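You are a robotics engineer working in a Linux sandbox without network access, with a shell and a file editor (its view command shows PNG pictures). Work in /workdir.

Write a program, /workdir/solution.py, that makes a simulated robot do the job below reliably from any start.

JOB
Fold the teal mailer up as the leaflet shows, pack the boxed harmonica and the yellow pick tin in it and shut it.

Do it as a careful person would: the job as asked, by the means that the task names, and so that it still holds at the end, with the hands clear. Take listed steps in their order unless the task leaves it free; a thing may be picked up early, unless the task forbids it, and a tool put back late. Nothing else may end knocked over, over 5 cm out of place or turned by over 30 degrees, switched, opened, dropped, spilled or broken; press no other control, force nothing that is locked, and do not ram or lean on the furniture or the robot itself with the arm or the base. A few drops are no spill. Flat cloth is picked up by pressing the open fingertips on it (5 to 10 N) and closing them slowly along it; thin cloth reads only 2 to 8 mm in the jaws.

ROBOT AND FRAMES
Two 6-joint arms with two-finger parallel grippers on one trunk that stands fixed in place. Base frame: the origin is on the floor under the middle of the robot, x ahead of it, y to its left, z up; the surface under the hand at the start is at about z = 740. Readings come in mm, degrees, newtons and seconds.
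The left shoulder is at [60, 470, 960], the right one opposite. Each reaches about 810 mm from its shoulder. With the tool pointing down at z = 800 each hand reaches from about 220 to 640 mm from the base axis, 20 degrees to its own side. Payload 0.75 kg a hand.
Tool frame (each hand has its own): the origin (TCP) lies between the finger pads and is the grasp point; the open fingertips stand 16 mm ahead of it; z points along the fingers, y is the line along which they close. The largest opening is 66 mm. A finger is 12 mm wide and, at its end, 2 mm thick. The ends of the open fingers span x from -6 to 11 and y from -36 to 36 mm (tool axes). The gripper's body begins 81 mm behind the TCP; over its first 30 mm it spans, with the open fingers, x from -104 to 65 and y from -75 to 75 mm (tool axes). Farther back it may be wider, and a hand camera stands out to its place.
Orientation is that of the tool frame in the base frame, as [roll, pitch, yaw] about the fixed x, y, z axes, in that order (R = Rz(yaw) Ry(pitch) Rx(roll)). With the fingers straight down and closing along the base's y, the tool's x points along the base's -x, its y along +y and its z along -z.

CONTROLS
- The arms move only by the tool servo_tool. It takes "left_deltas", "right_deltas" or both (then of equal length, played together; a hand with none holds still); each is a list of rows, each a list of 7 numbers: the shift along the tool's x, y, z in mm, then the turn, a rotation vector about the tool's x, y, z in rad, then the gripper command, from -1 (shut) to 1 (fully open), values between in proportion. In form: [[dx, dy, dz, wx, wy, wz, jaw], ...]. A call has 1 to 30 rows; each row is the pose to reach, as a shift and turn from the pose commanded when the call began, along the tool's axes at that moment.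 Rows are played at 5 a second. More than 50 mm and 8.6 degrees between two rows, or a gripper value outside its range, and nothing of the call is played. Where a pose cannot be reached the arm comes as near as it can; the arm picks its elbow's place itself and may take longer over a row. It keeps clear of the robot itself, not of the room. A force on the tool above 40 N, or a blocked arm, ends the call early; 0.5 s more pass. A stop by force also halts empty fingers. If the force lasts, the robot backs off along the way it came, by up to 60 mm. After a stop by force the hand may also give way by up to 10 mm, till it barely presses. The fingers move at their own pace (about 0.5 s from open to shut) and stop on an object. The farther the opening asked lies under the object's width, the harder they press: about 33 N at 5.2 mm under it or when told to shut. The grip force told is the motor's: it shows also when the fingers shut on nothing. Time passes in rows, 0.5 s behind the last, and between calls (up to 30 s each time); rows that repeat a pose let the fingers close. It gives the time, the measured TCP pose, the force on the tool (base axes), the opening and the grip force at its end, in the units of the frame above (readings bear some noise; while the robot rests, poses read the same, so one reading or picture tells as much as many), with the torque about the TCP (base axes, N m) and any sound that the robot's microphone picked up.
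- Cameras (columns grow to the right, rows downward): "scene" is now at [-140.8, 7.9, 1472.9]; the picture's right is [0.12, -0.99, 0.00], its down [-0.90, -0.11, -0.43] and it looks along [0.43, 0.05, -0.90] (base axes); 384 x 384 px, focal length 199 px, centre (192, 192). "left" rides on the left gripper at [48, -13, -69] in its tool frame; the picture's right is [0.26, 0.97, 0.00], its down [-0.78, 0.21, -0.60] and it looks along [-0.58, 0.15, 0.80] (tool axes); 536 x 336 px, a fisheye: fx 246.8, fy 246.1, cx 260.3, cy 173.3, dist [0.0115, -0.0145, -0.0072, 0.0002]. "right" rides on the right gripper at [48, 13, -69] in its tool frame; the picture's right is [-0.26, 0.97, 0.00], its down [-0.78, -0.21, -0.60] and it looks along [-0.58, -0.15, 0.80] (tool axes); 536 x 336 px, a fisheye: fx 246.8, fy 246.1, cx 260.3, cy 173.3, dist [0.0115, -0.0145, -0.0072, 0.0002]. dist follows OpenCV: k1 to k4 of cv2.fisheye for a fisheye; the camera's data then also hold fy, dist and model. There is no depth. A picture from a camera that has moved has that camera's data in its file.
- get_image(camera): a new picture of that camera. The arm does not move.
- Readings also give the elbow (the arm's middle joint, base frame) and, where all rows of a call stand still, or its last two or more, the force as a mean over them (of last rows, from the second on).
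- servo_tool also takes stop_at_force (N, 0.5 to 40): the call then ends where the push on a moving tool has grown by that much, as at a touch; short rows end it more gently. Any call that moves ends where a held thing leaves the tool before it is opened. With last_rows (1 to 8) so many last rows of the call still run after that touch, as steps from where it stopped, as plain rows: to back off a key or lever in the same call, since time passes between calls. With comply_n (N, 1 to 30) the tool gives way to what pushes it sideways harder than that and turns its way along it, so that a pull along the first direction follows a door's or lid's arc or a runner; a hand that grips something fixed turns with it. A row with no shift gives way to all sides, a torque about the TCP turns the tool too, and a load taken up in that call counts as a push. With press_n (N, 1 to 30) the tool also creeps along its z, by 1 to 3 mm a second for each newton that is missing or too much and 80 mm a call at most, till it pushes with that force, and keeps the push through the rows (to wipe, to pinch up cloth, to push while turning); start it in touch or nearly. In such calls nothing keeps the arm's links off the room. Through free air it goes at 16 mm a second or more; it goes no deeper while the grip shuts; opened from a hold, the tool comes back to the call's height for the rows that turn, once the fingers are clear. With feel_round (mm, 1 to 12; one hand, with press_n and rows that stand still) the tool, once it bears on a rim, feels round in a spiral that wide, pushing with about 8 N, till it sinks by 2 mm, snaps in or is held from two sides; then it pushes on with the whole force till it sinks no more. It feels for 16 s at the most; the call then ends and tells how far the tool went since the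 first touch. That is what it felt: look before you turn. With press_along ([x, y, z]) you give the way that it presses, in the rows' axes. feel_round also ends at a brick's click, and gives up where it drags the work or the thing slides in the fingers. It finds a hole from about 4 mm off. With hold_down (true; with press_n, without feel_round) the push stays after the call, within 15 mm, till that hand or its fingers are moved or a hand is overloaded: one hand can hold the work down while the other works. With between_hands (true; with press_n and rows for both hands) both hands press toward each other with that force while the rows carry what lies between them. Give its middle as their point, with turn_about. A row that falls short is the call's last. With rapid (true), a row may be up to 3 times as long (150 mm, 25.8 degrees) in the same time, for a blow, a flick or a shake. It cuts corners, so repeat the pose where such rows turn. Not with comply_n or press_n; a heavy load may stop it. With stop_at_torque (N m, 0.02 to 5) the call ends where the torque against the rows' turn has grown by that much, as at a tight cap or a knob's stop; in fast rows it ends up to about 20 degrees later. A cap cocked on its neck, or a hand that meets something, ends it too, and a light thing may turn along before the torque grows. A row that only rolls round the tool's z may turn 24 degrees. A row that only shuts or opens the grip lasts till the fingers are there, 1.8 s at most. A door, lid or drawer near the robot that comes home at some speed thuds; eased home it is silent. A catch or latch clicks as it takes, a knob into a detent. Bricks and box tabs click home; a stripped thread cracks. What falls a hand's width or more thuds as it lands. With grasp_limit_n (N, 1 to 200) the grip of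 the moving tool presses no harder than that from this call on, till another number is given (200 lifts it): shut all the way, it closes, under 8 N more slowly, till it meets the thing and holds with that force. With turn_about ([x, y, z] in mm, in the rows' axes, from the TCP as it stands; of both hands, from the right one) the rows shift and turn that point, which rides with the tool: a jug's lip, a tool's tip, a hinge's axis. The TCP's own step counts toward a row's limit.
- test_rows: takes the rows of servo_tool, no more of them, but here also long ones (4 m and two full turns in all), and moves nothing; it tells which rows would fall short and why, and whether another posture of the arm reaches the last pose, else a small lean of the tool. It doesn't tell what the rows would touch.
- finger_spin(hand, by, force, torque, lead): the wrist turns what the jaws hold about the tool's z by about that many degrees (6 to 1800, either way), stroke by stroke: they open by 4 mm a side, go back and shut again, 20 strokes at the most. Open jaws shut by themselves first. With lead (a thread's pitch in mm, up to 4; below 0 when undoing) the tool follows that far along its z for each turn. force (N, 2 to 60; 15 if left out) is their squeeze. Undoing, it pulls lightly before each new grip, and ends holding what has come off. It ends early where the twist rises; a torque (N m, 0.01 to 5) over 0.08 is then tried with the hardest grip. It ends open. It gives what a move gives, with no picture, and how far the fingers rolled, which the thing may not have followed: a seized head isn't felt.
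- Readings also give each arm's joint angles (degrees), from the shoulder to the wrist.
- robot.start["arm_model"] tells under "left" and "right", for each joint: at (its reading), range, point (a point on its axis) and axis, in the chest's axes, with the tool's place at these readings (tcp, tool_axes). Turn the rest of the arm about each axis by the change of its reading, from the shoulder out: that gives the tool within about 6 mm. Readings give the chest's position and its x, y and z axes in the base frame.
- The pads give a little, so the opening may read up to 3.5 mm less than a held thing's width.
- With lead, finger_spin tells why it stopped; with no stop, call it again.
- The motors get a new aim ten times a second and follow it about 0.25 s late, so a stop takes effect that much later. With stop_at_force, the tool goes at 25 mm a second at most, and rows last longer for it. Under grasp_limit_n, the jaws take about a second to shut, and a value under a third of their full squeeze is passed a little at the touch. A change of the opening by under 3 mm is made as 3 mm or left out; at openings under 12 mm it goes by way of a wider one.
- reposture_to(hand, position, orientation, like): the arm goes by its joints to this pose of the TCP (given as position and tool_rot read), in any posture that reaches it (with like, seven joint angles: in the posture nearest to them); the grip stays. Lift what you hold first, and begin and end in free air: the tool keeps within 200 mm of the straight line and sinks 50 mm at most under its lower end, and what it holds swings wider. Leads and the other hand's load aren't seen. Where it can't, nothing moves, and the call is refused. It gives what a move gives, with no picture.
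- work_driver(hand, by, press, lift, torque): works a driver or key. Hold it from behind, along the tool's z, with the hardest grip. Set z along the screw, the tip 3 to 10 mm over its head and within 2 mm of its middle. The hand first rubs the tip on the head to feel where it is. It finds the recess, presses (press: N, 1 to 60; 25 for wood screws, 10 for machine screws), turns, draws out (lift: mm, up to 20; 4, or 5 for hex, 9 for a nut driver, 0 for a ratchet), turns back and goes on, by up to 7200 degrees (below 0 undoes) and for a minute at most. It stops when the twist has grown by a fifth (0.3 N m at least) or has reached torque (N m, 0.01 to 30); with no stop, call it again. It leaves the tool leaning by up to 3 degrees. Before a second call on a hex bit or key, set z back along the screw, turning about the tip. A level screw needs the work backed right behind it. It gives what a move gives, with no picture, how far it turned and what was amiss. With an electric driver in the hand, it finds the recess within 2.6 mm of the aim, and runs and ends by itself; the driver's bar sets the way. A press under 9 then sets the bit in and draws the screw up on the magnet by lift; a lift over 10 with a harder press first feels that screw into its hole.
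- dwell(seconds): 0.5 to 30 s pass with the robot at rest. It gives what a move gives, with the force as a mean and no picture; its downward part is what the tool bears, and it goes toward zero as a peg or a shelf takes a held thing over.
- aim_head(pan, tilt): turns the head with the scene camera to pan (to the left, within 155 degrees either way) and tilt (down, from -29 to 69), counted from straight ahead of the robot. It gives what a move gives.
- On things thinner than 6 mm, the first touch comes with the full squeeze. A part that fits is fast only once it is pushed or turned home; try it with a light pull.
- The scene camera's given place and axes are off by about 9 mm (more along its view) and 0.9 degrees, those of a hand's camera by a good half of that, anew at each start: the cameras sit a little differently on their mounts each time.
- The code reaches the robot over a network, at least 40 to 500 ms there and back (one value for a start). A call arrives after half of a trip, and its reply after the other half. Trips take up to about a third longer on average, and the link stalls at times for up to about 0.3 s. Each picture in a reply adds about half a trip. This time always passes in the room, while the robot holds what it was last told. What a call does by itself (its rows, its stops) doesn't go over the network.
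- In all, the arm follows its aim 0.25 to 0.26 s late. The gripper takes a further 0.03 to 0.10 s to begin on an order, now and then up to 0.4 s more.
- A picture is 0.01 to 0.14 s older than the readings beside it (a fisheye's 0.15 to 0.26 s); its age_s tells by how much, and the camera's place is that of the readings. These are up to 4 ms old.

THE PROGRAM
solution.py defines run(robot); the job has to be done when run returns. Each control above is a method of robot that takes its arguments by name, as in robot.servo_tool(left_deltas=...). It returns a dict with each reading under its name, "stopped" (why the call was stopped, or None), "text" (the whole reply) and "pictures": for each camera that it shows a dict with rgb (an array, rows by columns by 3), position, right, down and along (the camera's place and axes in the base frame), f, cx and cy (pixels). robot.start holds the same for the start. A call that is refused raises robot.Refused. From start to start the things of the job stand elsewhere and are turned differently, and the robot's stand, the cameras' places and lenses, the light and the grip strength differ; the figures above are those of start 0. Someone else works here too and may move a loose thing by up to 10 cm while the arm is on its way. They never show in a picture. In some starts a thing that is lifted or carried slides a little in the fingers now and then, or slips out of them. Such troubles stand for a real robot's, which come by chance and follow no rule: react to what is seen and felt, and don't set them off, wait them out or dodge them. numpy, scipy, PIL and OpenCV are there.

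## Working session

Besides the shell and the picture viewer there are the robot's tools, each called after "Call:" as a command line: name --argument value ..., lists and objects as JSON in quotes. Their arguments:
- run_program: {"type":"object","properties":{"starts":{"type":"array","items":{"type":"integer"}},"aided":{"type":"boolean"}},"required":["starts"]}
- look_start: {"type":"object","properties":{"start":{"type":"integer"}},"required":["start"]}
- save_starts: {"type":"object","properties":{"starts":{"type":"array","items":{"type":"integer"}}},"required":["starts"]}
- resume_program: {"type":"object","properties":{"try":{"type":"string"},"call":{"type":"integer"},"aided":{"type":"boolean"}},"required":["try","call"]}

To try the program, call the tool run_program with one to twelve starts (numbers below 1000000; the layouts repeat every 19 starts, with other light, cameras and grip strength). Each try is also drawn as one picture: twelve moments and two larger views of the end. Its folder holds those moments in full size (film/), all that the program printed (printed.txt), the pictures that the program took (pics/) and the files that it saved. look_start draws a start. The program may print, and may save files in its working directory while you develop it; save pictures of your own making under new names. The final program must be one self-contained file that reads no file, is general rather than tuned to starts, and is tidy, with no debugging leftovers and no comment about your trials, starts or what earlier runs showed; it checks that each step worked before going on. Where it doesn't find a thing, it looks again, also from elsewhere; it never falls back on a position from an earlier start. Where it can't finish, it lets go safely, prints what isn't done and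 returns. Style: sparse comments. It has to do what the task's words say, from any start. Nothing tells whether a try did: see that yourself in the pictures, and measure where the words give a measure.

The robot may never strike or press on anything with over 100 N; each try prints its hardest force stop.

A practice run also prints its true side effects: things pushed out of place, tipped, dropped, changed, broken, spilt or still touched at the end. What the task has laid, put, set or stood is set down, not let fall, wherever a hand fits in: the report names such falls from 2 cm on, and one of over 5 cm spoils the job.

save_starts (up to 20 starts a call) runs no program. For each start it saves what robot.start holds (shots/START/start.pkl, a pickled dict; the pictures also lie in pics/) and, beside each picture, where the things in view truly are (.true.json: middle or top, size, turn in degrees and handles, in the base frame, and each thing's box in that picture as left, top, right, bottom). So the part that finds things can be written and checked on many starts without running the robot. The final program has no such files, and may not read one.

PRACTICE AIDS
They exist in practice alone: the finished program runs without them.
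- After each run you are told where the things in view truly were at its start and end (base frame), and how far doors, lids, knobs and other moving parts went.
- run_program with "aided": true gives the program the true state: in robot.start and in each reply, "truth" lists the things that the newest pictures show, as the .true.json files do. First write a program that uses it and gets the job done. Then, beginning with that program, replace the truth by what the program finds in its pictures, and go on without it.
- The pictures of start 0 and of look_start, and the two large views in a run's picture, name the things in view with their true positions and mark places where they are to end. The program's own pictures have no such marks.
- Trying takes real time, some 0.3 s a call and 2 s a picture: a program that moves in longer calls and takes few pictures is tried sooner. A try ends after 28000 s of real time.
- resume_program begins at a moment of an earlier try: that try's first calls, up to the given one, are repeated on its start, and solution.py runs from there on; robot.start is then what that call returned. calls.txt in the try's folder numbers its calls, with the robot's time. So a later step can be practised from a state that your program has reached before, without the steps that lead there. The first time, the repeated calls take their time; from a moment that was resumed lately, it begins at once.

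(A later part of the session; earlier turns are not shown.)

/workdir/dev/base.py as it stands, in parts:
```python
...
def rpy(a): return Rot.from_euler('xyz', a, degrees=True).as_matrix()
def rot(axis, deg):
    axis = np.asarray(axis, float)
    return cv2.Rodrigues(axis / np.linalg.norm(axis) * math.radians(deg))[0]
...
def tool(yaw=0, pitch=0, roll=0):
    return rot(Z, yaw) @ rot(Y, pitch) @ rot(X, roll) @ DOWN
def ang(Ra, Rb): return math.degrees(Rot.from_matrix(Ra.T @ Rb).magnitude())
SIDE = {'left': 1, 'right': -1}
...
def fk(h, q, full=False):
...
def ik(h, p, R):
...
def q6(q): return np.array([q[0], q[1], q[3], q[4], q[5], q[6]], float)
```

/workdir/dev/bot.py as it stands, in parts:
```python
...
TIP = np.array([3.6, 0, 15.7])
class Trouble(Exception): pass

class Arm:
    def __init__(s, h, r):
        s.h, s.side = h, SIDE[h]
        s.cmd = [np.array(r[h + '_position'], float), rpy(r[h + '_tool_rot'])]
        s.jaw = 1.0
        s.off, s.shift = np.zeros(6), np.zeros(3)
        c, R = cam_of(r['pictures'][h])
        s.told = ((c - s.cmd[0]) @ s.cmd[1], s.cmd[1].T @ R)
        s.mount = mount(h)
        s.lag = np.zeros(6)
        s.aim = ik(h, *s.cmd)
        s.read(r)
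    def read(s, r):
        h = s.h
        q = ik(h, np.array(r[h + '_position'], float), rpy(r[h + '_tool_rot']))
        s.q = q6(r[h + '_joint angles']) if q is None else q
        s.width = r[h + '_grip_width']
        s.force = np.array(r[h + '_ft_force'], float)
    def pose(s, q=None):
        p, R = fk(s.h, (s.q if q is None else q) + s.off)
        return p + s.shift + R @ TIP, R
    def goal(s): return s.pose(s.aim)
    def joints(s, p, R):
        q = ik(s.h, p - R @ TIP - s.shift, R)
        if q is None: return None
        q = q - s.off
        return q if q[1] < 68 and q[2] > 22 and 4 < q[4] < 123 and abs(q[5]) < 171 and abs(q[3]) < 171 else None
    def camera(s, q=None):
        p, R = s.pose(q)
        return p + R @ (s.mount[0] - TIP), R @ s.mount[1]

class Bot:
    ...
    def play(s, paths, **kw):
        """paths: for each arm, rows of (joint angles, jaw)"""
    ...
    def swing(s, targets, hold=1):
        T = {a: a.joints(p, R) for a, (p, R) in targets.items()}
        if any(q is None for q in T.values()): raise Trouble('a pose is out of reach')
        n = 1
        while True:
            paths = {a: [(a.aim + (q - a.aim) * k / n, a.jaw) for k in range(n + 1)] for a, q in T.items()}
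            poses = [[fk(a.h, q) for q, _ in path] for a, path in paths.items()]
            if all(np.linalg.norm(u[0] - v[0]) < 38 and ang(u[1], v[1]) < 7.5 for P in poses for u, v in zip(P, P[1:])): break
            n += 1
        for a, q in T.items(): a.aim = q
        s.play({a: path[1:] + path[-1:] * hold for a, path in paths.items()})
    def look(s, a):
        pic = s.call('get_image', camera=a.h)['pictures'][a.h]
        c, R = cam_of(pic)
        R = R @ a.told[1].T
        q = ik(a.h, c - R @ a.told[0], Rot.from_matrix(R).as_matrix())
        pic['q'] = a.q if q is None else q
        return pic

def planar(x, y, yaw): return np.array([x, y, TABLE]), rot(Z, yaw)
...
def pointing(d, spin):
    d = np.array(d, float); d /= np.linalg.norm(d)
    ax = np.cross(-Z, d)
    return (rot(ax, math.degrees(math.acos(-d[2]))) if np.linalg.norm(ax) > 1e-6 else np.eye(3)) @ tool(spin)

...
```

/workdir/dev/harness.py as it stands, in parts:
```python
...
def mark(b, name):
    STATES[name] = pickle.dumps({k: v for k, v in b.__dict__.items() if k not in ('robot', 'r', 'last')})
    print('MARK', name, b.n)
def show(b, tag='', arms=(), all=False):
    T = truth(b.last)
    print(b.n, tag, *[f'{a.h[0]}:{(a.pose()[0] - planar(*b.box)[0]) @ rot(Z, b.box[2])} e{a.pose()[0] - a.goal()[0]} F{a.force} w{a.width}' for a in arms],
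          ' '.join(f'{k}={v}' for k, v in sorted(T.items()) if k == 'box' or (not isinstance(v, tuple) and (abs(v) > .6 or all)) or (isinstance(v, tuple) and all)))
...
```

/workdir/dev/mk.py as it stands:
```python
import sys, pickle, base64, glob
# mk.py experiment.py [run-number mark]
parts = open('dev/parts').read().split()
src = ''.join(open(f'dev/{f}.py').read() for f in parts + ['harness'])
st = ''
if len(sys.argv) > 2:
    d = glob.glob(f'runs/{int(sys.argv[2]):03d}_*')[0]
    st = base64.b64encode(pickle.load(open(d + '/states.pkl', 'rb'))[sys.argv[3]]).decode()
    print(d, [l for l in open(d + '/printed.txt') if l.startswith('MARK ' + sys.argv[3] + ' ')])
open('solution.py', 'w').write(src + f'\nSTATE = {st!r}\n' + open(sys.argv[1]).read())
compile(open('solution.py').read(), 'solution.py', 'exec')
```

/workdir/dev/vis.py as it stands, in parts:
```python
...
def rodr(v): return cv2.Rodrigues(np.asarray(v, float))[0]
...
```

Call:
run_program --starts '[4]' --aided true

```text
start 4: the program ran to its end; ended at 138 s after 107 calls; force stops 0; side effects: none; picture: runs/006_start4/film.png
truly, at the start (base frame, mm): teal mailer middle [334.0, 8.0, 741.0], turned -81.0 degrees; boxed harmonica middle [427.0, 414.0, 750.0], turned -150.0 degrees; teal mailer inside top [338.0, 9.0, 743.0], turned -81.0 degrees; yellow pick tin middle [335.0, -280.0, 748.0], turned -90.0 degrees; teal mailer right front ear middle [269.0, -111.0, 741.0], turned to -0.0 degrees (shut 90.0, open 0.0); teal mailer left inner wall middle [306.0, 192.0, 741.0], turned to 0.0 degrees (shut 90.0, open 0.0); teal mailer left wall top middle [311.0, 160.0, 741.0], turned to 0.0 degrees (shut 90.0, open 0.0); teal mailer front wall middle [252.0, -4.0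, 741.0], turned to 0.0 degrees (shut 90.0, open 0.0); teal mailer right outer wall middle [352.0, -109.0, 741.0], turned to -0.0 degrees (shut 90.0, open 0.0); teal mailer left back ear middle [399.0, 128.0, 741.0], turned to 0.0 degrees (shut 90.0, open 0.0); teal mailer left outer wall middle [316.0, 126.0, 741.0], turned to -0.0 degrees (shut 90.0, open 0.0); teal mailer right wall top middle [358.0, -143.0, 741.0], turned to 0.0 degrees (shut 90.0, open 0.0); teal mailer right inner wall middle [363.0, -176.0, 741.0], turned to 0.0 degrees (shut 90.0, open 0.0); teal mailer left lid wing middle [484.0, 132.0, 741.0], turned to 0.0 degrees (shut 90.0, open 0.0); teal mailer right back ear middle [432.0, -86.0, 741.0], turned to 0.0 degrees (shut 90.0, open 0.0); teal mailer left front ear middle [236.0, 103.0, 741.0], turned to -0.0 degrees (shut 90.0, open 0.0)
truly, at the end (base frame, mm): teal mailer middle [334.0, 8.0, 741.0], turned -81.0 degrees; boxed harmonica middle [427.0, 414.0, 750.0], turned -150.0 degrees; teal mailer inside top [338.0, 9.0, 743.0], turned -81.0 degrees; yellow pick tin middle [335.0, -280.0, 748.0], turned -90.0 degrees; teal mailer left outer wall middle [316.0, 126.0, 741.0], turned to -0.0 degrees (shut 90.0, open 0.0); teal mailer left back ear middle [399.0, 128.0, 741.0], turned to 0.0 degrees (shut 90.0, open 0.0); teal mailer left inner wall middle [306.0, 192.0, 741.0], turned to 0.0 degrees (shut 90.0, open 0.0); teal mailer left front ear middle [236.0, 103.0, 741.0], turned to -0.0 degrees (shut 90.0, open 0.0); teal mailer back wall middle [417.0, 21.0, 741.0], turned to -0.0 degrees (shut 90.0, open 0.0); teal mailer left lid wing middle [484.0, 132.0, 741.0], turned to 0.0 degrees (shut 90.0, open 0.0); teal mailer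 right inner wall middle [363.0, -176.0, 741.0], turned to 0.0 degrees (shut 90.0, open 0.0); teal mailer right wall top middle [358.0, -143.0, 741.0], turned to 0.0 degrees (shut 90.0, open 0.0); teal mailer front wall middle [252.0, -4.0, 741.0], turned to 0.0 degrees (shut 90.0, open 0.0); teal mailer right outer wall middle [352.0, -109.0, 741.0], turned to -0.0 degrees (shut 90.0, open 0.0); teal mailer lid middle [499.0, 34.0, 741.0], turned to -0.0 degrees (shut 90.0, open 0.0); teal mailer right front ear middle [269.0, -111.0, 741.0], turned to -0.0 degrees (shut 90.0, open 0.0)
truly, parts that move: teal mailer right front ear turns from 90 (shut) to 0 (open) degrees: -0 at the start, -0 to -0 on the way, -0 at the end; teal mailer left inner wall turns from 90 (shut) to 0 (open) degrees: 0 at the start, 0 to 0 on the way, 0 at the end; teal mailer left wall top turns from 90 (shut) to 0 (open) degrees: 0 at the start, 0 to 0 on the way, 0 at the end; teal mailer front wall turns from 90 (shut) to 0 (open) degrees: 0 at the start, 0 to 0 on the way, 0 at the end; teal mailer right outer wall turns from 90 (shut) to 0 (open) degrees: -0 at the start, -0 to -0 on the way, -0 at the end; teal mailer left back ear turns from 90 (shut) to 0 (open) degrees: 0 at the start, 0 to 0 on the way, 0 at the end; teal mailer left outer wall turns from 90 (shut) to 0 (open) degrees: -0 at the start, -0 to -0 on the way, -0 at the end; teal mailer right wall top turns from 90 (shut) to 0 (open) degrees: 0 at the start, 0 to 0 on the way, 0 at the end
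2.4  -0.5   0.1   0.3  -0.2   0.2  -0. ]
 [  2.    0.5   7.3  -1.8  -0.5  -0.1   0.5  -0.2   0.2  -0. ]
 [  0.    1.2   4.7  -0.2  -0.5  -0.3   0.4  -0.2   0.1  -0.1]
 [ -2.    1.5   2.    0.7  -0.5  -0.3   0.4  -0.2   0.    0. ]
 [ -4.    1.5  -0.    0.9  -0.4  -0.4   0.4  -0.2   0.    0.1]
 [ -6.    1.5  -1.4   0.2  -0.5  -0.3   0.4  -0.3   0.   -0. ]
 [ -8.    1.6  -3.3   0.3  -0.5  -0.4   0.5  -0.1  -0.   -0.2]
 [-10.    1.7  -5.5   0.6  -0.5  -0.4   0.5  -0.2  -0.1  -0.1]
 [-12.    2.   -7.1   0.7  -0.6  -0.4   0.5  -0.2  -0.   -0.2]
 [-10.    2.1  -7.2   0.8  -0.3  -0.2   0.2  -0.4  -0.    0.2]
 [ -8.    2.1  -7.3   0.8  -0.1  -0.   -0.2  -0.6   0.    0.6]
 [ -6.    2.   -7.6   0.9   0.1   0.2  -0.6  -0.5   0.2   0.6]
 [ -4.    0.9  -6.9  -0.5   0.3   0.4  -0.6  -0.4   0.    0.4]
 [ -2.    0.1  -4.6  -1.7   0.3   0.6  -0.7  -0.5   0.2   0.6]
 [  0.   -0.3  -2.4  -3.    0.3   0.7  -0.6  -0.5   0.2   0.6]]
[[  0.   -0.3  -2.2  -3.    0.3   0.7  -0.6  -0.4   0.2   0.5]
 [  2.   -0.7  -1.3  -3.2   0.2   1.   -0.6  -0.2   0.2   0.2]
 [  4.   -0.   -1.   -0.9   0.2   0.9  -0.5  -0.4   0.1   0.1]
 [  6.   -0.6  -0.3  -0.2   0.2   1.   -0.4  -0.4  -0.    0.1]
 [  8.   -0.7  -0.4   2.4   0.2   0.9  -0.3  -0.3  -0.    0. ]
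 [ 10.   -1.    0.3   3.2   0.2   1.   -0.3  -0.5  -0.1   0.3]
 [ 12.   -1.    0.8   4.6   0.1   1.   -0.2  -0.4  -0.1   0.3]
 [ 10.   -1.    0.8   4.7   0.1   0.8  -0.3  -0.6   0.2   0.5]
 [  8.   -0.5  -0.    5.    0.1   0.5  -0.3  -0.6   0.2   0.8]
 [  6.    0.5  -1.1   5.5   0.2   0.2  -0.3  -0.5   0.1   0.5]
 [  4.    1.1  -1.5   5.7   0.2  -0.   -0.4  -0.6   0.1   0.7]
 [  2.    1.4  -1.9   5.8   0.1  -0.3  -0.4  -0.5   0.2   0.6]
 [  0.    1.2  -2.    4.5   0.2  -0.4  -0.5  -0.8   0.5   0.9]
 [ -2.    1.4  -2.2   2.6   0.1  -0.3  -0.5  -0.5   0.5   0.6]
 [ -4.    2.   -3.1   1.4   0.1  -0.4  -0.6  -0.4   0.3   0.4]
 [ -6.    1.9  -3.1  -1.1   0.2  -0.3  -0.6  -0.5   0.3   0.5]
 [ -8.    1.9  -3.2  -2.9   0.1  -0.4  -0.5  -0.2   0.3   0.3]
 [-10.    2.4  -3.1  -5.1   0.1  -0.3  -0.7  -0.4   0.4   0.4]
 [-12.    2.1  -3.1  -7.2   0.1  -0.3  -0.6  -0.3   0.4   0.3]
 [-10.    1.9  -2.9  -7.5   0.1   0.   -0.6  -0.    0.2  -0. ]
 [ -8.    1.4  -2.1  -7.6   0.1   0.2  -0.5  -0.1   0.2  -0.2]
 [ -6.    0.4  -1.1  -7.8   0.1   0.5  -0.4  -0.3   0.1   0.1]
 [ -4.   -0.2  -0.7  -8.4   0.1   0.8  -0.4  -0.1   0.1  -0.2]
 [ -2.   -1.2   0.1  -8.4   0.1   1.   -0.3  -0.1   0.   -0.2]
 [  0.   -1.6   1.1  -7.1   0.1   1.   -0.2  -0.3   0.1   0.1]]
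```

```bash
cd /workdir; d=$(ls -d runs/* | tail -1); head -48 $d/printed.txt
```

```text
scene 0.82322997 [320.  20.   9.]
left mount 1.0 [ 1.3 -0.1  2.2]
right mount 1.0 [0.1 0.2 1.7]
left 251 0.25
left 193 0.25
left 134 0.25
left 177 0.25
left 223 0.26
left 236 0.25
left 157 0.24
right 263 0.24
right 223 0.26
right 146 0.25
right 193 0.24
right 212 0.26
right 240 0.25
right 154 0.25
cal 0.3034139590938292 [335.21  12.45   9.03   1.19   0.4   -0.47  -4.95   0.87   1.42  -0.1    0.36   0.54  -0.66   0.33  -1.06   2.06   0.73  -5.71   0.1   -0.36  -2.01]
MARK cal 31
[[  0.    4.3  -1.6   5.6  -0.1  -0.4  -0.7  -0.7   0.4   0.8]
 [  2.    3.6  -0.7   3.6   0.   -0.3  -0.3  -0.6   0.3   0.6]
 [  4.    2.5  -0.2   1.8   0.2  -0.3   0.   -0.5   0.3   0.7]
 [  6.    3.   -0.6   0.7   0.4  -0.2   0.1  -0.5   0.3   0.7]
 [  8.    4.5  -0.1   1.2   0.4  -0.4   0.2  -0.5   0.3   0.9]
 [ 10.    6.2   0.5   1.6   0.3  -0.5   0.4  -0.5   0.3   0.9]
 [ 12.    8.1  -0.    1.3   0.4  -0.4   0.3  -0.5   0.4   0.8]
 [ 10.    8.5  -0.2   1.    0.2  -0.1  -0.2  -0.6   0.6   0.8]
 [  8.    9.7  -0.4   1.2  -0.1   0.1  -0.6  -0.7   0.6   0.6]
 [  6.   10.1  -0.5   0.7  -0.2   0.3  -0.8  -0.6   0.4   0.5]
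 [  4.    8.7   0.8  -0.8  -0.4   0.5  -0.9  -0.7   0.5   0.5]
 [  2.    5.8   1.2  -2.8  -0.4   0.7  -0.7  -0.5   0.3   0.3]
 [  0.    2.6   2.2  -4.9  -0.4   0.9  -0.6  -0.4   0.4   0.3]
 [ -2.    1.5   2.8  -5.2  -0.5   1.   -0.7  -0.5   0.5   0.3]
 [ -4.   -1.2   2.3  -5.4  -0.4   1.   -0.7  -0.4   0.4   0.2]
 [ -6.   -2.4   2.7  -4.8  -0.6   1.   -0.7  -0.5   0.6   0.2]
 [ -8.   -4.5   2.8  -5.5  -0.6   1.   -0.6  -0.4   0.4   0.1]
 [-10.   -6.7   1.7  -5.4  -0.5   1.1  -0.7  -0.2   0.3  -0.1]
 [-12.   -8.9   2.7  -6.   -0.5   1.1  -0.6  -0.2   0.3  -0.1]
 [-10.   -9.2   2.8  -5.9  -0.3   0.8  -0.2  -0.1   0.1  -0.1]
 [ -8.  -10.    3.1  -5.8  -0.1   0.6   0.2  -0.1   0.2   0.1]
 [ -6.  -10.2   3.   -5.4   0.1   0.4   0.4  -0.1   0.2   0. ]
 [ -4.   -8.4   1.3  -3.2   0.2   0.2   0.3  -0.1   0.3   0.1]
 [ -2.   -6.7   1.7  -2.4   0.2   0.    0.4  -0.2   0.3   0.2]
 [  0.   -3.9   0.9  -0.5   0.2  -0.2   0.3  -0.2   0.3   0.3]]
[[  0.   -3.3   0.5  -0.1   0.2  -0.1   0.2  -0.4   0.4   0.4]
 [  2.   -1.9   1.5   0.    0.2   0.   -0.2  -0.5   0.5   0.6]
 [  4.   -0.7   2.5   0.1   0.3   0.2  -0.4  -0.6   0.4   0.5]
 [  6.   -0.4   3.5  -0.5   0.3   0.4  -0.7  -0.5   0.5   0.6]
```

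```bash
cd /workdir && python3 - <<'E'
s=open('dev/bot.py').read()
s=s.replace("""        s.lag = np.zeros(6)
""","""        s.way = np.ones(6)
        s.bias = np.array([0, .3, -.15, 0, .2, 0])
""")
s=s.replace("""    def camera(s, q=None):""","""    def lead(s, q):
        \"\"\"The command that brings the joints to q against their friction.\"\"\"
        d = q - s.aim
        s.way = np.where(abs(d) > .02, np.sign(d), s.way)
        s.aim = q
        return q + s.way * SLACK - s.bias
    def camera(s, q=None):""")
s=s.replace("class Trouble","SLACK = np.array([.3, .68, .5, .3, .2, .3])\nclass Trouble")
s=s.replace("""        for a, q in T.items(): a.aim = q
        s.play({a: path[1:] + path[-1:] * hold for a, path in paths.items()})
""","""        s.play({a: [(a.lead(q), j) for q, j in path[1:] + path[-1:] * hold] for a, path in paths.items()})
    def follow(s, routes, step=25, turn=5, hold=0, **kw):
        \"\"\"routes: for each arm, an equal number of (tip, orientation, jaw) to pass on straight lines.\"\"\"
        at = {a: a.goal() for a in routes}
        paths = {a: [] for a in routes}
        for legs in zip(*routes.values()):
            n = max(max(math.ceil(np.linalg.norm(w[0] - at[a][0]) / step - 1e-6), math.ceil(ang(at[a][1], w[1]) / turn - 1e-6), 1) for a, w in zip(routes, legs))
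            for a, (p, R, jaw) in zip(routes, legs):
                p0, R0 = at[a]; v = Rot.from_matrix(R0.T @ R).as_rotvec()
                for k in range(1, n + 1):
                    q = a.joints(p0 + (p - p0) * k / n, R0 @ rodr(v * k / n))
                    if q is None: raise Trouble(f'the {a.h} hand cannot reach {p.round()}')
                    paths[a].append((q, jaw))
                at[a] = p, R
        return s.play({a: [(a.lead(q), j) for q, j in path + path[-1:] * hold] for a, path in paths.items()}, **kw)
    def settle(s, *arms, tol=1.0, tries=3):
        for _ in range(tries):
            off = [a for a in arms if np.linalg.norm(a.pose()[0] - a.goal()[0]) > tol]
            if not off: break
            rows = {}
            for a in off:
                e = a.aim - a.q
                a.bias = a.bias - np.clip(e, -.8, .8)
                a.way = np.where(abs(e) > .06, np.sign(e), a.way)
                rows[a] = [(a.lead(a.aim), a.jaw)]
            s.play(rows)
""")
open('dev/bot.py','w').write(s)
E
cat > dev/e5.py <<'E'
def W(b, p, R=None):
    pb, Rb = planar(*b.box)
    return (pb + Rb @ np.array(p, float), Rb @ R)
def main(b):
    for a in (b.L, b.R): a.way = np.ones(6); a.bias = np.array([0, .3, -.15, 0, .2, 0])
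    L, R = b.L, b.R
    Rr = pointing([0, .5, -1], 90) ; Rr = rot(X, 25) @ tool(90)
    b.swing({R: W(b, [0, -10, 30], Rr)}); show(b, 'R', [R])
    for k in range(3): b.settle(R, tol=.1, tries=1); show(b, 'R', [R])
    b.look(R)
    for z in (10, 6, 3, 0, -3, -6):
        b.follow({R: [(*W(b, [0, -10, z], Rr), 1)]}); show(b, f'z{z}', [R])
    b.look(R)
    Rl = rot(X, -50) @ tool(0)
    f = Rl @ [0, 34, 0]
    print(f)
    P = lambda y, z, j=1: (*W(b, np.array([0, y, z]) - f, Rl), j)
    b.swing({L: P(226, 30)[:2]}); show(b, 'L', [L])
    for k in range(3): b.settle(L, tol=.1, tries=1); show(b, 'L', [L])
    for z in (8, 4, 2, 0, -2):
        b.follow({L: [P(226, z)]}); show(b, f'z{z}', [L])
    b.look(L)
    mark(b, 'a')
    for y in (220, 217, 214, 211, 208):
        b.follow({L: [P(y, -1)]}); show(b, f'y{y}', [L])
    b.look(L); b.look(R)
    for y, z in ((208, 3), (207, 7), (206, 12), (204, 18), (200, 25)):
        b.follow({L: [P(y, z)]}); show(b, f'y{y} z{z}', [L])
    b.look(L); b.look(R); show(b, '', [L, R])
E
python3 dev/mk.py dev/e5.py 6 cal
```

```text
runs/006_start4 ['MARK cal 31\n']
```

Call:
resume_program --try "006_start4" --call 31 --aided true

```text
start 4: the program ran to its end; ended at 100 s after 36 calls; force stops 0; side effects: fan box is still touched; fan box left inner is still touched; picture: runs/007_start4/film.png
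truly, at the start (base frame, mm): teal mailer middle [334.0, 8.0, 741.0], turned -81.0 degrees; boxed harmonica middle [427.0, 414.0, 750.0], turned -150.0 degrees; teal mailer inside top [338.0, 9.0, 743.0], turned -81.0 degrees; yellow pick tin middle [335.0, -280.0, 748.0], turned -90.0 degrees; teal mailer right front ear middle [269.0, -111.0, 741.0], turned to -0.0 degrees (shut 90.0, open 0.0); teal mailer left inner wall middle [306.0, 192.0, 741.0], turned to 0.0 degrees (shut 90.0, open 0.0); teal mailer left wall top middle [311.0, 160.0, 741.0], turned to 0.0 degrees (shut 90.0, open 0.0); teal mailer front wall middle [252.0, -4.0, 741.0], turned to 0.0 degrees (shut 90.0, open 0.0); teal mailer right outer wall middle [352.0, -109.0, 741.0], turned to -0.0 degrees (shut 90.0, open 0.0); teal mailer left back ear middle [399.0, 128.0, 741.0], turned to 0.0 degrees (shut 90.0, open 0.0); teal mailer left outer wall middle [316.0, 126.0, 741.0], turned to -0.0 degrees (shut 90.0, open 0.0); teal mailer right wall top middle [358.0, -143.0, 741.0], turned to 0.0 degrees (shut 90.0, open 0.0); teal mailer right inner wall middle [363.0, -176.0, 741.0], turned to 0.0 degrees (shut 90.0, open 0.0); teal mailer left lid wing middle [484.0, 132.0, 741.0], turned to 0.0 degrees (shut 90.0, open 0.0); teal mailer right back ear middle [432.0, -86.0, 741.0], turned to 0.0 degrees (shut 90.0, open 0.0); teal mailer left front ear middle [236.0, 103.0, 741.0], turned to -0.0 degrees (shut 90.0, open 0.0)
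truly, at the end (base frame, mm): teal mailer middle [337.0, 7.0, 741.0], turned -82.0 degrees; boxed harmonica middle [427.0, 414.0, 750.0], turned -150.0 degrees; teal mailer inside top [341.0, 7.0, 743.0], turned -82.0 degrees; yellow pick tin middle [335.0, -280.0, 748.0], turned -90.0 degrees; teal mailer left inner wall middle [312.0, 189.0, 752.0], turned to 9.1 degrees (shut 90.0, open 0.0); teal mailer left wall top middle [316.0, 158.0, 742.0], turned to 8.7 degrees (shut 90.0, open 0.0); teal mailer front wall middle [254.0, -5.0, 742.0], turned to 0.0 degrees (shut 90.0, open 0.0); teal mailer back wall middle [420.0, 18.0, 742.0], turned to 0.0 degrees (shut 90.0, open 0.0); teal mailer left outer wall middle [321.0, 124.0, 741.0], turned to -0.0 degrees (shut 90.0, open 0.0); teal mailer right outer wall middle [353.0, -111.0, 742.0], turned to 0.0 degrees (shut 90.0, open 0.0); teal mailer right front ear middle [269.0, -112.0, 742.0], turned to 0.0 degrees (shut 90.0, open 0.0); teal mailer right back ear middle [433.0, -90.0, 742.0], turned to 0.0 degrees (shut 90.0, open 0.0); teal mailer left back ear middle [404.0, 125.0, 742.0], turned to 0.0 degrees (shut 90.0, open 0.0); teal mailer left front ear middle [240.0, 103.0, 742.0], turned to 0.0 degrees (shut 90.0, open 0.0); teal mailer right wall top middle [357.0, -145.0, 742.0], turned to -0.0 degrees (shut 90.0, open 0.0); teal mailer lid middle [502.0, 29.0, 742.0], turned to -0.0 degrees (shut 90.0, open 0.0)
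truly, parts that move: teal mailer right front ear turns from 90 (shut) to 0 (open) degrees: -0 at the start, -0 to -0 on the way, 0 at the end; teal mailer left inner wall turns from 90 (shut) to 0 (open) degrees: 0 at the start, 0 to 9.1 on the way, 9.1 at the end; teal mailer left wall top turns from 90 (shut) to 0 (open) degrees: 0 at the start, 0 to 8.7 on the way, 8.7 at the end; teal mailer front wall turns from 90 (shut) to 0 (open) degrees: 0 at the start, 0 to 0 on the way, 0 at the end; teal mailer right outer wall turns from 90 (shut) to 0 (open) degrees: -0 at the start, -0 to -0 on the way, 0 at the end; teal mailer left back ear turns from 90 (shut) to 0 (open) degrees: 0 at the start, 0 to 0 on the way, 0 at the end; teal mailer left outer wall turns from 90 (shut) to 0 (open) degrees: -0 at the start, -0 to 0.2 on the way, -0 at the end; teal mailer right wall top turns from 90 (shut) to 0 (open) degrees: 0 at the start, 0 to 0 on the way, -0 at the end
8. ] w65.8 box=(334.0, 9.0, 741.0, 9.0, 0)
42 z-6 r:[ 1.37 -4.99  5.5 ] e[ 0.56  5.16 11.5 ] F[ -6.5 -11.6  12.8] w66.1 box=(334.0, 9.0, 741.0, 9.0, 0)
[  0.    21.85 -26.05]
44 L l:[  0.42 203.72  57.52] e[ 0.48 -0.35  1.47] F[ 1.9 -2.1  4.7] w66.1 box=(335.0, 10.0, 741.0, 9.0, 0)
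45 L l:[  0.75 204.03  56.95] e[0.76 0.   0.91] F[ 1.9 -1.8  4.9] w66.1 box=(335.0, 10.0, 741.0, 9.0, 0)
46 L l:[ -2.21 203.21  55.28] e[-2.04 -1.27 -0.77] F[-6.1  1.4  4.4] w66.1 box=(335.0, 10.0, 741.0, 9.0, 0)
47 L l:[  1.11 203.86  57.88] e[ 1.14 -0.11  1.83] F[-2.5 -0.3 -7.3] w66.1 box=(335.0, 10.0, 741.0, 9.0, 0)
48 z8 l:[  1.66 205.12  34.46] e[1.49 1.22 0.41] F[-5.   0.9  6. ] w66.1 box=(335.0, 10.0, 741.0, 9.0, 0)
49 z4 l:[  2.29 204.8   29.64] e[ 2.15  1.01 -0.4 ] F[-3.9  1.3  6. ] w66.1 box=(335.0, 10.0, 741.0, 9.0, 0)
50 z2 l:[  2.79 204.67  28.1 ] e[2.68 0.96 0.06] F[-5.   2.7  8.8] w65.8 box=(335.0, 10.0, 741.0, 9.0, 0)
51 z0 l:[  3.17 204.48  27.98] e[3.08 0.83 1.93] F[-5.6  4.4 12.1] w65.5 box=(335.0, 10.0, 741.0, 9.0, 0)
52 z-2 l:[  3.26 204.56  27.82] e[3.15 0.92 3.78] F[-7.7  8.1 18.8] w65.0 box=(335.0, 10.0, 741.0, 9.0, 0)
MARK a 53
54 y220 l:[  4.68 197.98  28.92] e[4.64 0.57 3.87] F[-3.4  2.8 -0.3] w66.1 box=(335.0, 10.0, 741.0, 9.0, 0)
55 y217 l:[  4.99 196.98  27.64] e[4.64 2.59 2.59] F[-8.   8.2 16.3] w65.2 box=(335.0, 10.0, 741.0, 9.0, 0)
56 y214 l:[  5.29 196.79  27.56] e[4.49 5.42 2.52] F[-10.5  13.4  19.2] w65.0 box=(335.0, 10.0, 741.0, 9.0, 0)
57 y211 l:[  5.52 196.76  27.44] e[4.26 8.39 2.4 ] F[-12.8  19.2  24.7] w64.7 box=(335.0, 10.0, 741.0, 9.0, 0)
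58 y208 l:[  5.58 196.62  27.26] e[ 3.87 11.23  2.21] F[-14.8  23.2  26.5] w64.7 box=(335.0, 10.0, 741.0, 9.0, 0)
61 y208 z3 l:[  5.24 194.41  27.73] e[ 3.88  8.99 -1.32] F[ 4.1  7.2 -4.4] w66.1 box=(335.0, 10.0, 741.0, 9.0, 0)
62 y207 z7 l:[  2.52 194.39  28.21] e[ 1.04  9.53 -4.83] F[ 2.2  4.5 -7.5] w66.1 box=(335.0, 10.0, 741.0, 9.0, 0)
63 y206 z12 l:[  3.39 193.26  33.55] e[ 1.92  9.53 -4.5 ] F[ 3.6  6.  -9. ] w66.1 Li=1.8 Lt=1.7 box=(335.0, 10.0, 741.0, 8.0, 0)
64 y204 z18 l:[  5.17 191.14  39.4 ] e[ 3.69  9.7  -4.65] F[-3.6 10.5 -6.2] w66.1 Li=4.8 Lt=4.5 box=(336.0, 8.0, 741.0, 8.0, 0)
65 y200 z25 l:[  6.58 187.01  48.3 ] e[ 5.11  9.79 -2.75] F[-3.2 10.  -6.5] w66.1 Li=8.9 Lt=8.6 box=(337.0, 7.0, 741.0, 8.0, 0)
67  l:[  6.58 187.01  48.3 ] e[ 5.11  9.79 -2.75] F[-3.2 10.  -6.5] w66.1 r:[ 3.09 -4.52  5.44] e[ 2.19  5.9  11.44] F[-2.8 -4.   9.5] w66.1 Li=9.1 Lt=8.7 box=(337.0, 7.0, 741.0, 8.0, 0)
```

```bash
cd /workdir; d=$(ls -d runs/* | tail -1); echo $d; cat $d/printed.txt; ls $d/pics/*.png | xargs -n1 basename | xargs
```

```text
runs/007_start4
32 R r:[-0.12 -7.98 31.01] e[-0.44  1.98  1.01] F[-6.5 -7.8  3.9] w66.1 box=(334.0, 8.0, 741.0, 9.0, 0)
33 R r:[ 0.9  -9.51 30.03] e[0.81 0.63 0.03] F[-0.7  2.6  3.8] w66.1 box=(334.0, 8.0, 741.0, 9.0, 0)
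34 R r:[ -0.04 -12.45  27.14] e[ 0.35 -2.42 -2.86] F[ 5.3  7.1 -5.2] w66.1 box=(334.0, 8.0, 741.0, 9.0, 0)
35 R r:[ 0.24 -8.49 32.01] e[-0.    1.53  2.01] F[ 0.1 -0.6 -4.7] w66.1 box=(334.0, 8.0, 741.0, 9.0, 0)
37 z10 r:[ 0.62 -6.35 15.75] e[0.04 3.7  5.75] F[-3.  -3.7  3. ] w66.1 box=(334.0, 8.0, 741.0, 9.0, 0)
38 z6 r:[ 1.01 -5.79 11.32] e[0.33 4.32 5.32] F[-1.5 -1.8  4. ] w66.1 box=(334.0, 8.0, 741.0, 9.0, 0)
39 z3 r:[ 0.44 -6.22  7.67] e[-0.16  3.81  4.67] F[-3.9 -4.4  4.4] w66.1 box=(334.0, 8.0, 741.0, 9.0, 0)
40 z0 r:[ 1.   -5.64  5.99] e[0.31 4.46 5.99] F[-0.6 -1.7  3.9] w66.1 box=(334.0, 8.0, 742.0, 9.0, 0)
41 z-3 r:[ 1.01 -5.34  5.6 ] e[0.27 4.77 8.6 ] F[ -5.3 -10.    8. ] w65.8 box=(334.0, 9.0, 741.0, 9.0, 0)
42 z-6 r:[ 1.37 -4.99  5.5 ] e[ 0.56  5.16 11.5 ] F[ -6.5 -11.6  12.8] w66.1 box=(334.0, 9.0, 741.0, 9.0, 0)
[  0.    21.85 -26.05]
44 L l:[  0.42 203.72  57.52] e[ 0.48 -0.35  1.47] F[ 1.9 -2.1  4.7] w66.1 box=(335.0, 10.0, 741.0, 9.0, 0)
45 L l:[  0.75 204.03  56.95] e[0.76 0.   0.91] F[ 1.9 -1.8  4.9] w66.1 box=(335.0, 10.0, 741.0, 9.0, 0)
46 L l:[ -2.21 203.21  55.28] e[-2.04 -1.27 -0.77] F[-6.1  1.4  4.4] w66.1 box=(335.0, 10.0, 741.0, 9.0, 0)
47 L l:[  1.11 203.86  57.88] e[ 1.14 -0.11  1.83] F[-2.5 -0.3 -7.3] w66.1 box=(335.0, 10.0, 741.0, 9.0, 0)
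48 z8 l:[  1.66 205.12  34.46] e[1.49 1.22 0.41] F[-5.   0.9  6. ] w66.1 box=(335.0, 10.0, 741.0, 9.0, 0)
49 z4 l:[  2.29 204.8   29.64] e[ 2.15  1.01 -0.4 ] F[-3.9  1.3  6. ] w66.1 box=(335.0, 10.0, 741.0, 9.0, 0)
50 z2 l:[  2.79 204.67  28.1 ] e[2.68 0.96 0.06] F[-5.   2.7  8.8] w65.8 box=(335.0, 10.0, 741.0, 9.0, 0)
51 z0 l:[  3.17 204.48  27.98] e[3.08 0.83 1.93] F[-5.6  4.4 12.1] w65.5 box=(335.0, 10.0, 741.0, 9.0, 0)
52 z-2 l:[  3.26 204.56  27.82] e[3.15 0.92 3.78] F[-7.7  8.1 18.8] w65.0 box=(335.0, 10.0, 741.0, 9.0, 0)
MARK a 53
54 y220 l:[  4.68 197.98  28.92] e[4.64 0.57 3.87] F[-3.4  2.8 -0.3] w66.1 box=(335.0, 10.0, 741.0, 9.0, 0)
55 y217 l:[  4.99 196.98  27.64] e[4.64 2.59 2.59] F[-8.   8.2 16.3] w65.2 box=(335.0, 10.0, 741.0, 9.0, 0)
56 y214 l:[  5.29 196.79  27.56] e[4.49 5.42 2.52] F[-10.5  13.4  19.2] w65.0 box=(335.0, 10.0, 741.0, 9.0, 0)
57 y211 l:[  5.52 196.76  27.44] e[4.26 8.39 2.4 ] F[-12.8  19.2  24.7] w64.7 box=(335.0, 10.0, 741.0, 9.0, 0)
58 y208 l:[  5.58 196.62  27.26] e[ 3.87 11.23  2.21] F[-14.8  23.2  26.5] w64.7 box=(335.0, 10.0, 741.0, 9.0, 0)
61 y208 z3 l:[  5.24 194.41  27.73] e[ 3.88  8.99 -1.32] F[ 4.1  7.2 -4.4] w66.1 box=(335.0, 10.0, 741.0, 9.0, 0)
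62 y207 z7 l:[  2.52 194.39  28.21] e[ 1.04  9.53 -4.83] F[ 2.2  4.5 -7.5] w66.1 box=(335.0, 10.0, 741.0, 9.0, 0)
63 y206 z12 l:[  3.39 193.26  33.55] e[ 1.92  9.53 -4.5 ] F[ 3.6  6.  -9. ] w66.1 Li=1.8 Lt=1.7 box=(335.0, 10.0, 741.0, 8.0, 0)
64 y204 z18 l:[  5.17 191.14  39.4 ] e[ 3.69  9.7  -4.65] F[-3.6 10.5 -6.2] w66.1 Li=4.8 Lt=4.5 box=(336.0, 8.0, 741.0, 8.0, 0)
65 y200 z25 l:[  6.58 187.01  48.3 ] e[ 5.11  9.79 -2.75] F[-3.2 10.  -6.5] w66.1 Li=8.9 Lt=8.6 box=(337.0, 7.0, 741.0, 8.0, 0)
67  l:[  6.58 187.01  48.3 ] e[ 5.11  9.79 -2.75] F[-3.2 10.  -6.5] w66.1 r:[ 3.09 -4.52  5.44] e[ 2.19  5.9  11.44] F[-2.8 -4.   9.5] w66.1 Li=9.1 Lt=8.7 box=(337.0, 7.0, 741.0, 8.0, 0)
047_right.png 055_right.png 067_left.png 074_left.png 075_right.png 082_left.png 083_right.png
```

```bash
cd /workdir && cat > dev/lib.py <<'E'
import sys, types, glob
for f in open('dev/parts').read().split(): exec(open(f'dev/{f}.py').read())
exec(open('dev/harness.py').read())
def load(n): return pickle.load(open(glob.glob(f'runs/{n:03d}_*')[0] + '/log.pkl', 'rb'))
def jac(h, q):
    p, R = fk(h, q); J = np.zeros((6, 6))
    for j in range(6):
        d = np.zeros(6); d[j] = .01
        p2, R2 = fk(h, q + d); J[:3, j] = (p2 - p) / 1000 / math.radians(.01); J[3:, j] = Rot.from_matrix(R2 @ R.T).as_rotvec() / math.radians(.01)
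    return J
E
cat > dev/t.py <<'E'
exec(open('dev/lib.py').read())
for n,h in ((6,'left'),(7,'right'),(7,'left')):
    rows=[]
    for l in load(n):
        if l['name']!='servo_tool' or h+'_deltas' not in l['kw']: continue
        a=l['arms'][h]; r=l['r']
        q=ik(h,np.array(r[h+'_position']),rpy(r[h+'_tool_rot'])); qc=ik(h,*a.cmd)
        tau=jac(h,q).T@np.r_[r[h+'_ft_force'],r[h+'_torque']]
        rows.append((l['n'],q,qc,tau))
    if n==6: rows=rows[-75:]
    N,q,qc,tau=[np.array(x) for x in zip(*rows)]
    for j in range(6):
        A=np.c_[(qc-q)[:,j],np.ones(len(q))]; x=np.linalg.lstsq(A,-tau[:,j],rcond=None)[0]
        print(n,h,j,'Kp/deg',x[0].round(2),'zero at',(-x[1]/x[0]).round(2),'res deg',(np.std(A@x+tau[:,j])/x[0]).round(3),'tau range',tau[:,j].min().round(2),tau[:,j].max().round(2))
    if n==7 and h=='right':
        for k in range(len(N)): print(N[k],'qc',qc[k]-q[0],'q',q[k]-q[0],'tau',tau[k])
E
python3 dev/t.py
```

```text
6 left 0 Kp/deg 1.16 zero at 0.04 res deg 0.434 tau range -1.44 1.56
6 left 1 Kp/deg 0.95 zero at -0.08 res deg 0.95 tau range -1.93 2.55
6 left 2 Kp/deg 4.96 zero at 0.2 res deg 0.149 tau range -3.16 3.63
6 left 3 Kp/deg -0.5 zero at 0.27 res deg -0.47 tau range -0.52 0.49
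6 left 4 Kp/deg -0.56 zero at 0.07 res deg -2.046 tau range -1.94 1.79
6 left 5 Kp/deg 0.1 zero at -0.16 res deg 0.536 tau range -0.11 0.16
7 right 0 Kp/deg 1.72 zero at 0.25 res deg 0.204 tau range -0.52 0.92
7 right 1 Kp/deg 1.97 zero at -0.28 res deg 0.452 tau range -3.99 2.53
7 right 2 Kp/deg 2.68 zero at 0.39 res deg 0.332 tau range -1.86 2.69
7 right 3 Kp/deg 0.2 zero at 0.02 res deg 1.093 tau range -0.44 0.56
7 right 4 Kp/deg 0.78 zero at 0.56 res deg 1.348 tau range -1.58 2.12
7 right 5 Kp/deg 0.09 zero at 0.13 res deg 0.871 tau range -0.19 0.14
32 qc [ 0.12  0.35 -0.08  0.41 -0.4  -1.14] q [0. 0. 0. 0. 0. 0.] tau [ 0.92 -0.15  2.69 -0.08  1.92  0.05]
33 qc [-0.67  0.32  1.18  0.53 -0.4  -1.94] q [-0.27  0.08  0.11  0.4  -0.01 -1.35] tau [ 0.89 -2.4  -1.8   0.56 -0.4   0.12]
34 qc [ 0.02 -1.16  1.34 -0.36 -0.4  -0.82] q [-0.34  0.19  0.36 -0.09  0.13 -1.03] tau [-0.52  1.06 -1.86  0.06 -1.58 -0.04]
35 qc [ 0.18 -1.38  0.25  0.44 -0.53 -0.63] q [-0.03 -0.29  0.39  0.13 -0.4  -0.71] tau [-0.06  2.53  1.49 -0.44  0.19 -0.19]
37 qc [ 0.18  2.36  0.24  1.92 -2.58 -3.11] q [-0.01  1.8   0.25  2.09 -2.31 -3.18] tau [ 0.41 -0.58  1.02 -0.04  0.88  0.02]
38 qc [ 0.18  2.85  0.2   2.23 -2.98 -3.49] q [ 0.03  2.37  0.21  2.47 -2.96 -3.5 ] tau [ 0.27 -1.52 -0.11  0.08  0.48  0.  ]
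39 qc [ 0.18  3.22  0.17  2.46 -3.27 -3.78] q [ 0.05  2.75  0.28  2.66 -3.26 -3.68] tau [ 0.62 -1.04  1.1   0.04  1.09  0.06]
40 qc [ 0.18  3.59  0.13  2.69 -3.56 -4.07] q [ 0.02  3.01  0.22  3.08 -3.57 -4.2 ] tau [-0.13 -1.57 -0.29  0.06  0.33  0.02]
41 qc [ 0.18  3.97  0.09  2.93 -3.84 -4.36] q [-0.    3.15  0.04  3.16 -3.39 -4.36] tau [-0.32 -2.04  1.92 -0.06  1.65  0.14]
42 qc [ 0.18  4.35  0.04  3.17 -4.12 -4.66] q [-0.    3.23 -0.12  3.11 -3.33 -4.3 ] tau [-0.06 -3.99  1.53 -0.01  2.12  0.08]
7 left 0 Kp/deg 1.24 zero at 0.01 res deg 0.392 tau range -2.7 0.97
7 left 1 Kp/deg 3.4 zero at 0.26 res deg 0.192 tau range -4.35 3.55
7 left 2 Kp/deg 3.95 zero at 0.24 res deg 0.109 tau range -1.81 6.25
7 left 3 Kp/deg 0.45 zero at -0.62 res deg 1.001 tau range -1.41 0.4
7 left 4 Kp/deg 2.51 zero at -0.02 res deg 0.308 tau range -2.25 1.22
7 left 5 Kp/deg 0.18 zero at -0.55 res deg 0.374 tau range -0.16 0.22
```

```bash
cd /workdir && cat > dev/e6.py <<'E'
def main(b):
    rng = np.random.default_rng(0)
    arms = (b.L, b.R)
    for pose in (([350, 150, 850.], (0, -.4, -1)), ([330, 130, 850.], (0, -1.1, -1)), ([400, 170, 850.], (.3, 0, -1))):
        q0 = {a: a.joints(np.array(pose[0]) * [1, a.side, 1], pointing(np.array(pose[1]) * [1, a.side, 1], 0)) for a in arms}
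        for a in arms: a.way = np.ones(6); a.bias = np.zeros(6)
        b.swing({a: a.pose(q0[a]) for a in arms})
        for k in range(50):
            if k < 28: d = np.ones(6) * 2.1 * (2 / np.pi) * np.arcsin(np.sin(k * np.pi / 12)) * [1, 1, -1, 1, 1, 1]
            else: d = rng.uniform(-1.6, 1.6, 6) * [.7, 1, 1, 1, 1, 1]
            b.play({a: [(q0[a] + d, 1)] for a in arms})
            if k % 10 == 9: b.play({a: [(q0[a] + d, 1)] * 6 for a in arms})
E
python3 dev/mk.py dev/e6.py 6 cal
```

```text
runs/006_start4 ['MARK cal 31\n']
```

Call:
resume_program --try "006_start4" --call 31

```text
start 4: the program ran to its end; ended at 252 s after 168 calls; force stops 0; side effects: none; picture: runs/008_start4/film.png
truly, at the start (base frame, mm): teal mailer middle [334.0, 8.0, 741.0], turned -81.0 degrees; boxed harmonica middle [427.0, 414.0, 750.0], turned -150.0 degrees; teal mailer inside top [338.0, 9.0, 743.0], turned -81.0 degrees; yellow pick tin middle [335.0, -280.0, 748.0], turned -90.0 degrees; teal mailer right front ear middle [269.0, -111.0, 741.0], turned to -0.0 degrees (shut 90.0, open 0.0); teal mailer left inner wall middle [306.0, 192.0, 741.0], turned to 0.0 degrees (shut 90.0, open 0.0); teal mailer left wall top middle [311.0, 160.0, 741.0], turned to 0.0 degrees (shut 90.0, open 0.0); teal mailer front wall middle [252.0, -4.0, 741.0], turned to 0.0 degrees (shut 90.0, open 0.0); teal mailer right outer wall middle [352.0, -109.0, 741.0], turned to -0.0 degrees (shut 90.0, open 0.0); teal mailer left back ear middle [399.0, 128.0, 741.0], turned to 0.0 degrees (shut 90.0, open 0.0); teal mailer left outer wall middle [316.0, 126.0, 741.0], turned to -0.0 degrees (shut 90.0, open 0.0); teal mailer right wall top middle [358.0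, -143.0, 741.0], turned to 0.0 degrees (shut 90.0, open 0.0); teal mailer right inner wall middle [363.0, -176.0, 741.0], turned to 0.0 degrees (shut 90.0, open 0.0); teal mailer left lid wing middle [484.0, 132.0, 741.0], turned to 0.0 degrees (shut 90.0, open 0.0); teal mailer right back ear middle [432.0, -86.0, 741.0], turned to 0.0 degrees (shut 90.0, open 0.0); teal mailer left front ear middle [236.0, 103.0, 741.0], turned to -0.0 degrees (shut 90.0, open 0.0)
truly, at the end (base frame, mm): teal mailer middle [334.0, 8.0, 741.0], turned -81.0 degrees; boxed harmonica middle [427.0, 414.0, 750.0], turned -150.0 degrees; teal mailer inside top [338.0, 9.0, 743.0], turned -81.0 degrees; yellow pick tin middle [335.0, -280.0, 748.0], turned -90.0 degrees; teal mailer right inner wall middle [363.0, -176.0, 741.0], turned to 0.0 degrees (shut 90.0, open 0.0); teal mailer left back ear middle [399.0, 128.0, 741.0], turned to 0.0 degrees (shut 90.0, open 0.0); teal mailer right wall top middle [358.0, -143.0, 741.0], turned to 0.0 degrees (shut 90.0, open 0.0); teal mailer right outer wall middle [352.0, -109.0, 741.0], turned to -0.0 degrees (shut 90.0, open 0.0); teal mailer left wall top middle [311.0, 160.0, 741.0], turned to 0.0 degrees (shut 90.0, open 0.0); teal mailer left outer wall middle [316.0, 126.0, 741.0], turned to -0.0 degrees (shut 90.0, open 0.0); teal mailer left inner wall middle [306.0, 192.0, 741.0], turned to 0.0 degrees (shut 90.0, open 0.0); teal mailer right back ear middle [432.0, -86.0, 741.0], turned to 0.0 degrees (shut 90.0, open 0.0); teal mailer left lid wing middle [484.0, 132.0, 741.0], turned to 0.0 degrees (shut 90.0, open 0.0); teal mailer right front ear middle [269.0, -111.0, 741.0], turned to -0.0 degrees (shut 90.0, open 0.0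); teal mailer back wall middle [417.0, 21.0, 741.0], turned to -0.0 degrees (shut 90.0, open 0.0); teal mailer left front ear middle [236.0, 103.0, 741.0], turned to -0.0 degrees (shut 90.0, open 0.0)
truly, parts that move: teal mailer right front ear turns from 90 (shut) to 0 (open) degrees: -0 at the start, -0 to -0 on the way, -0 at the end; teal mailer left inner wall turns from 90 (shut) to 0 (open) degrees: 0 at the start, 0 to 0 on the way, 0 at the end; teal mailer left wall top turns from 90 (shut) to 0 (open) degrees: 0 at the start, 0 to 0 on the way, 0 at the end; teal mailer front wall turns from 90 (shut) to 0 (open) degrees: 0 at the start, 0 to 0 on the way, 0 at the end; teal mailer right outer wall turns from 90 (shut) to 0 (open) degrees: -0 at the start, -0 to -0 on the way, -0 at the end; teal mailer left back ear turns from 90 (shut) to 0 (open) degrees: 0 at the start, 0 to 0 on the way, 0 at the end; teal mailer left outer wall turns from 90 (shut) to 0 (open) degrees: -0 at the start, -0 to -0 on the way, -0 at the end; teal mailer right wall top turns from 90 (shut) to 0 (open) degrees: 0 at the start, 0 to 0 on the way, 0 at the end
```

```bash
cd /workdir; cat > dev/t.py <<'E'
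exec(open('dev/lib.py').read())
L=[l for l in load(8) if l['name']=='servo_tool']
img=np.full((1200,1600,3),255,np.uint8)
for i,h in enumerate(SIDE):
    q=np.array([ik(h,np.array(l['r'][h+'_position']),rpy(l['r'][h+'_tool_rot'])) for l in L]); qj=np.array([q6(l['r'][h+'_joint angles']) for l in L]); qc=np.array([ik(h,*l['arms'][h].cmd) for l in L])
    print(h,'ik-joint',(q-qj).std(0),(q-qj).mean(0))
    for j in range(6):
        y0=(i*6+j)*100+50
        for v in (-1,-.5,0,.5,1): cv2.line(img,(0,int(y0-v*38)),(1600,int(y0-v*38)),(150,150,150) if v==0 else (225,225,225))
        cv2.putText(img,f'{h}{j}',(0,y0-35),0,.45,(0,0,0))
        for k in range(1,len(q)):
            d=q[k,j]-q[k-1,j]; col=(0,0,255) if d>.12 else (255,0,0) if d<-.12 else (0,180,0)
            cv2.circle(img,(k*9+30,int(y0-38*(q[k,j]-qc[k,j]))),3,col,-1)
cv2.imwrite('v/m.png',img)
E
python3 dev/t.py
```

```text
left ik-joint [0.04 0.04 0.05 0.09 0.05 0.09] [ 0.01 -0.    0.02 -0.   -0.05  0.05]
right ik-joint [0.04 0.04 0.05 0.09 0.06 0.08] [ 0.01 -0.    0.01 -0.01 -0.04  0.06]
```

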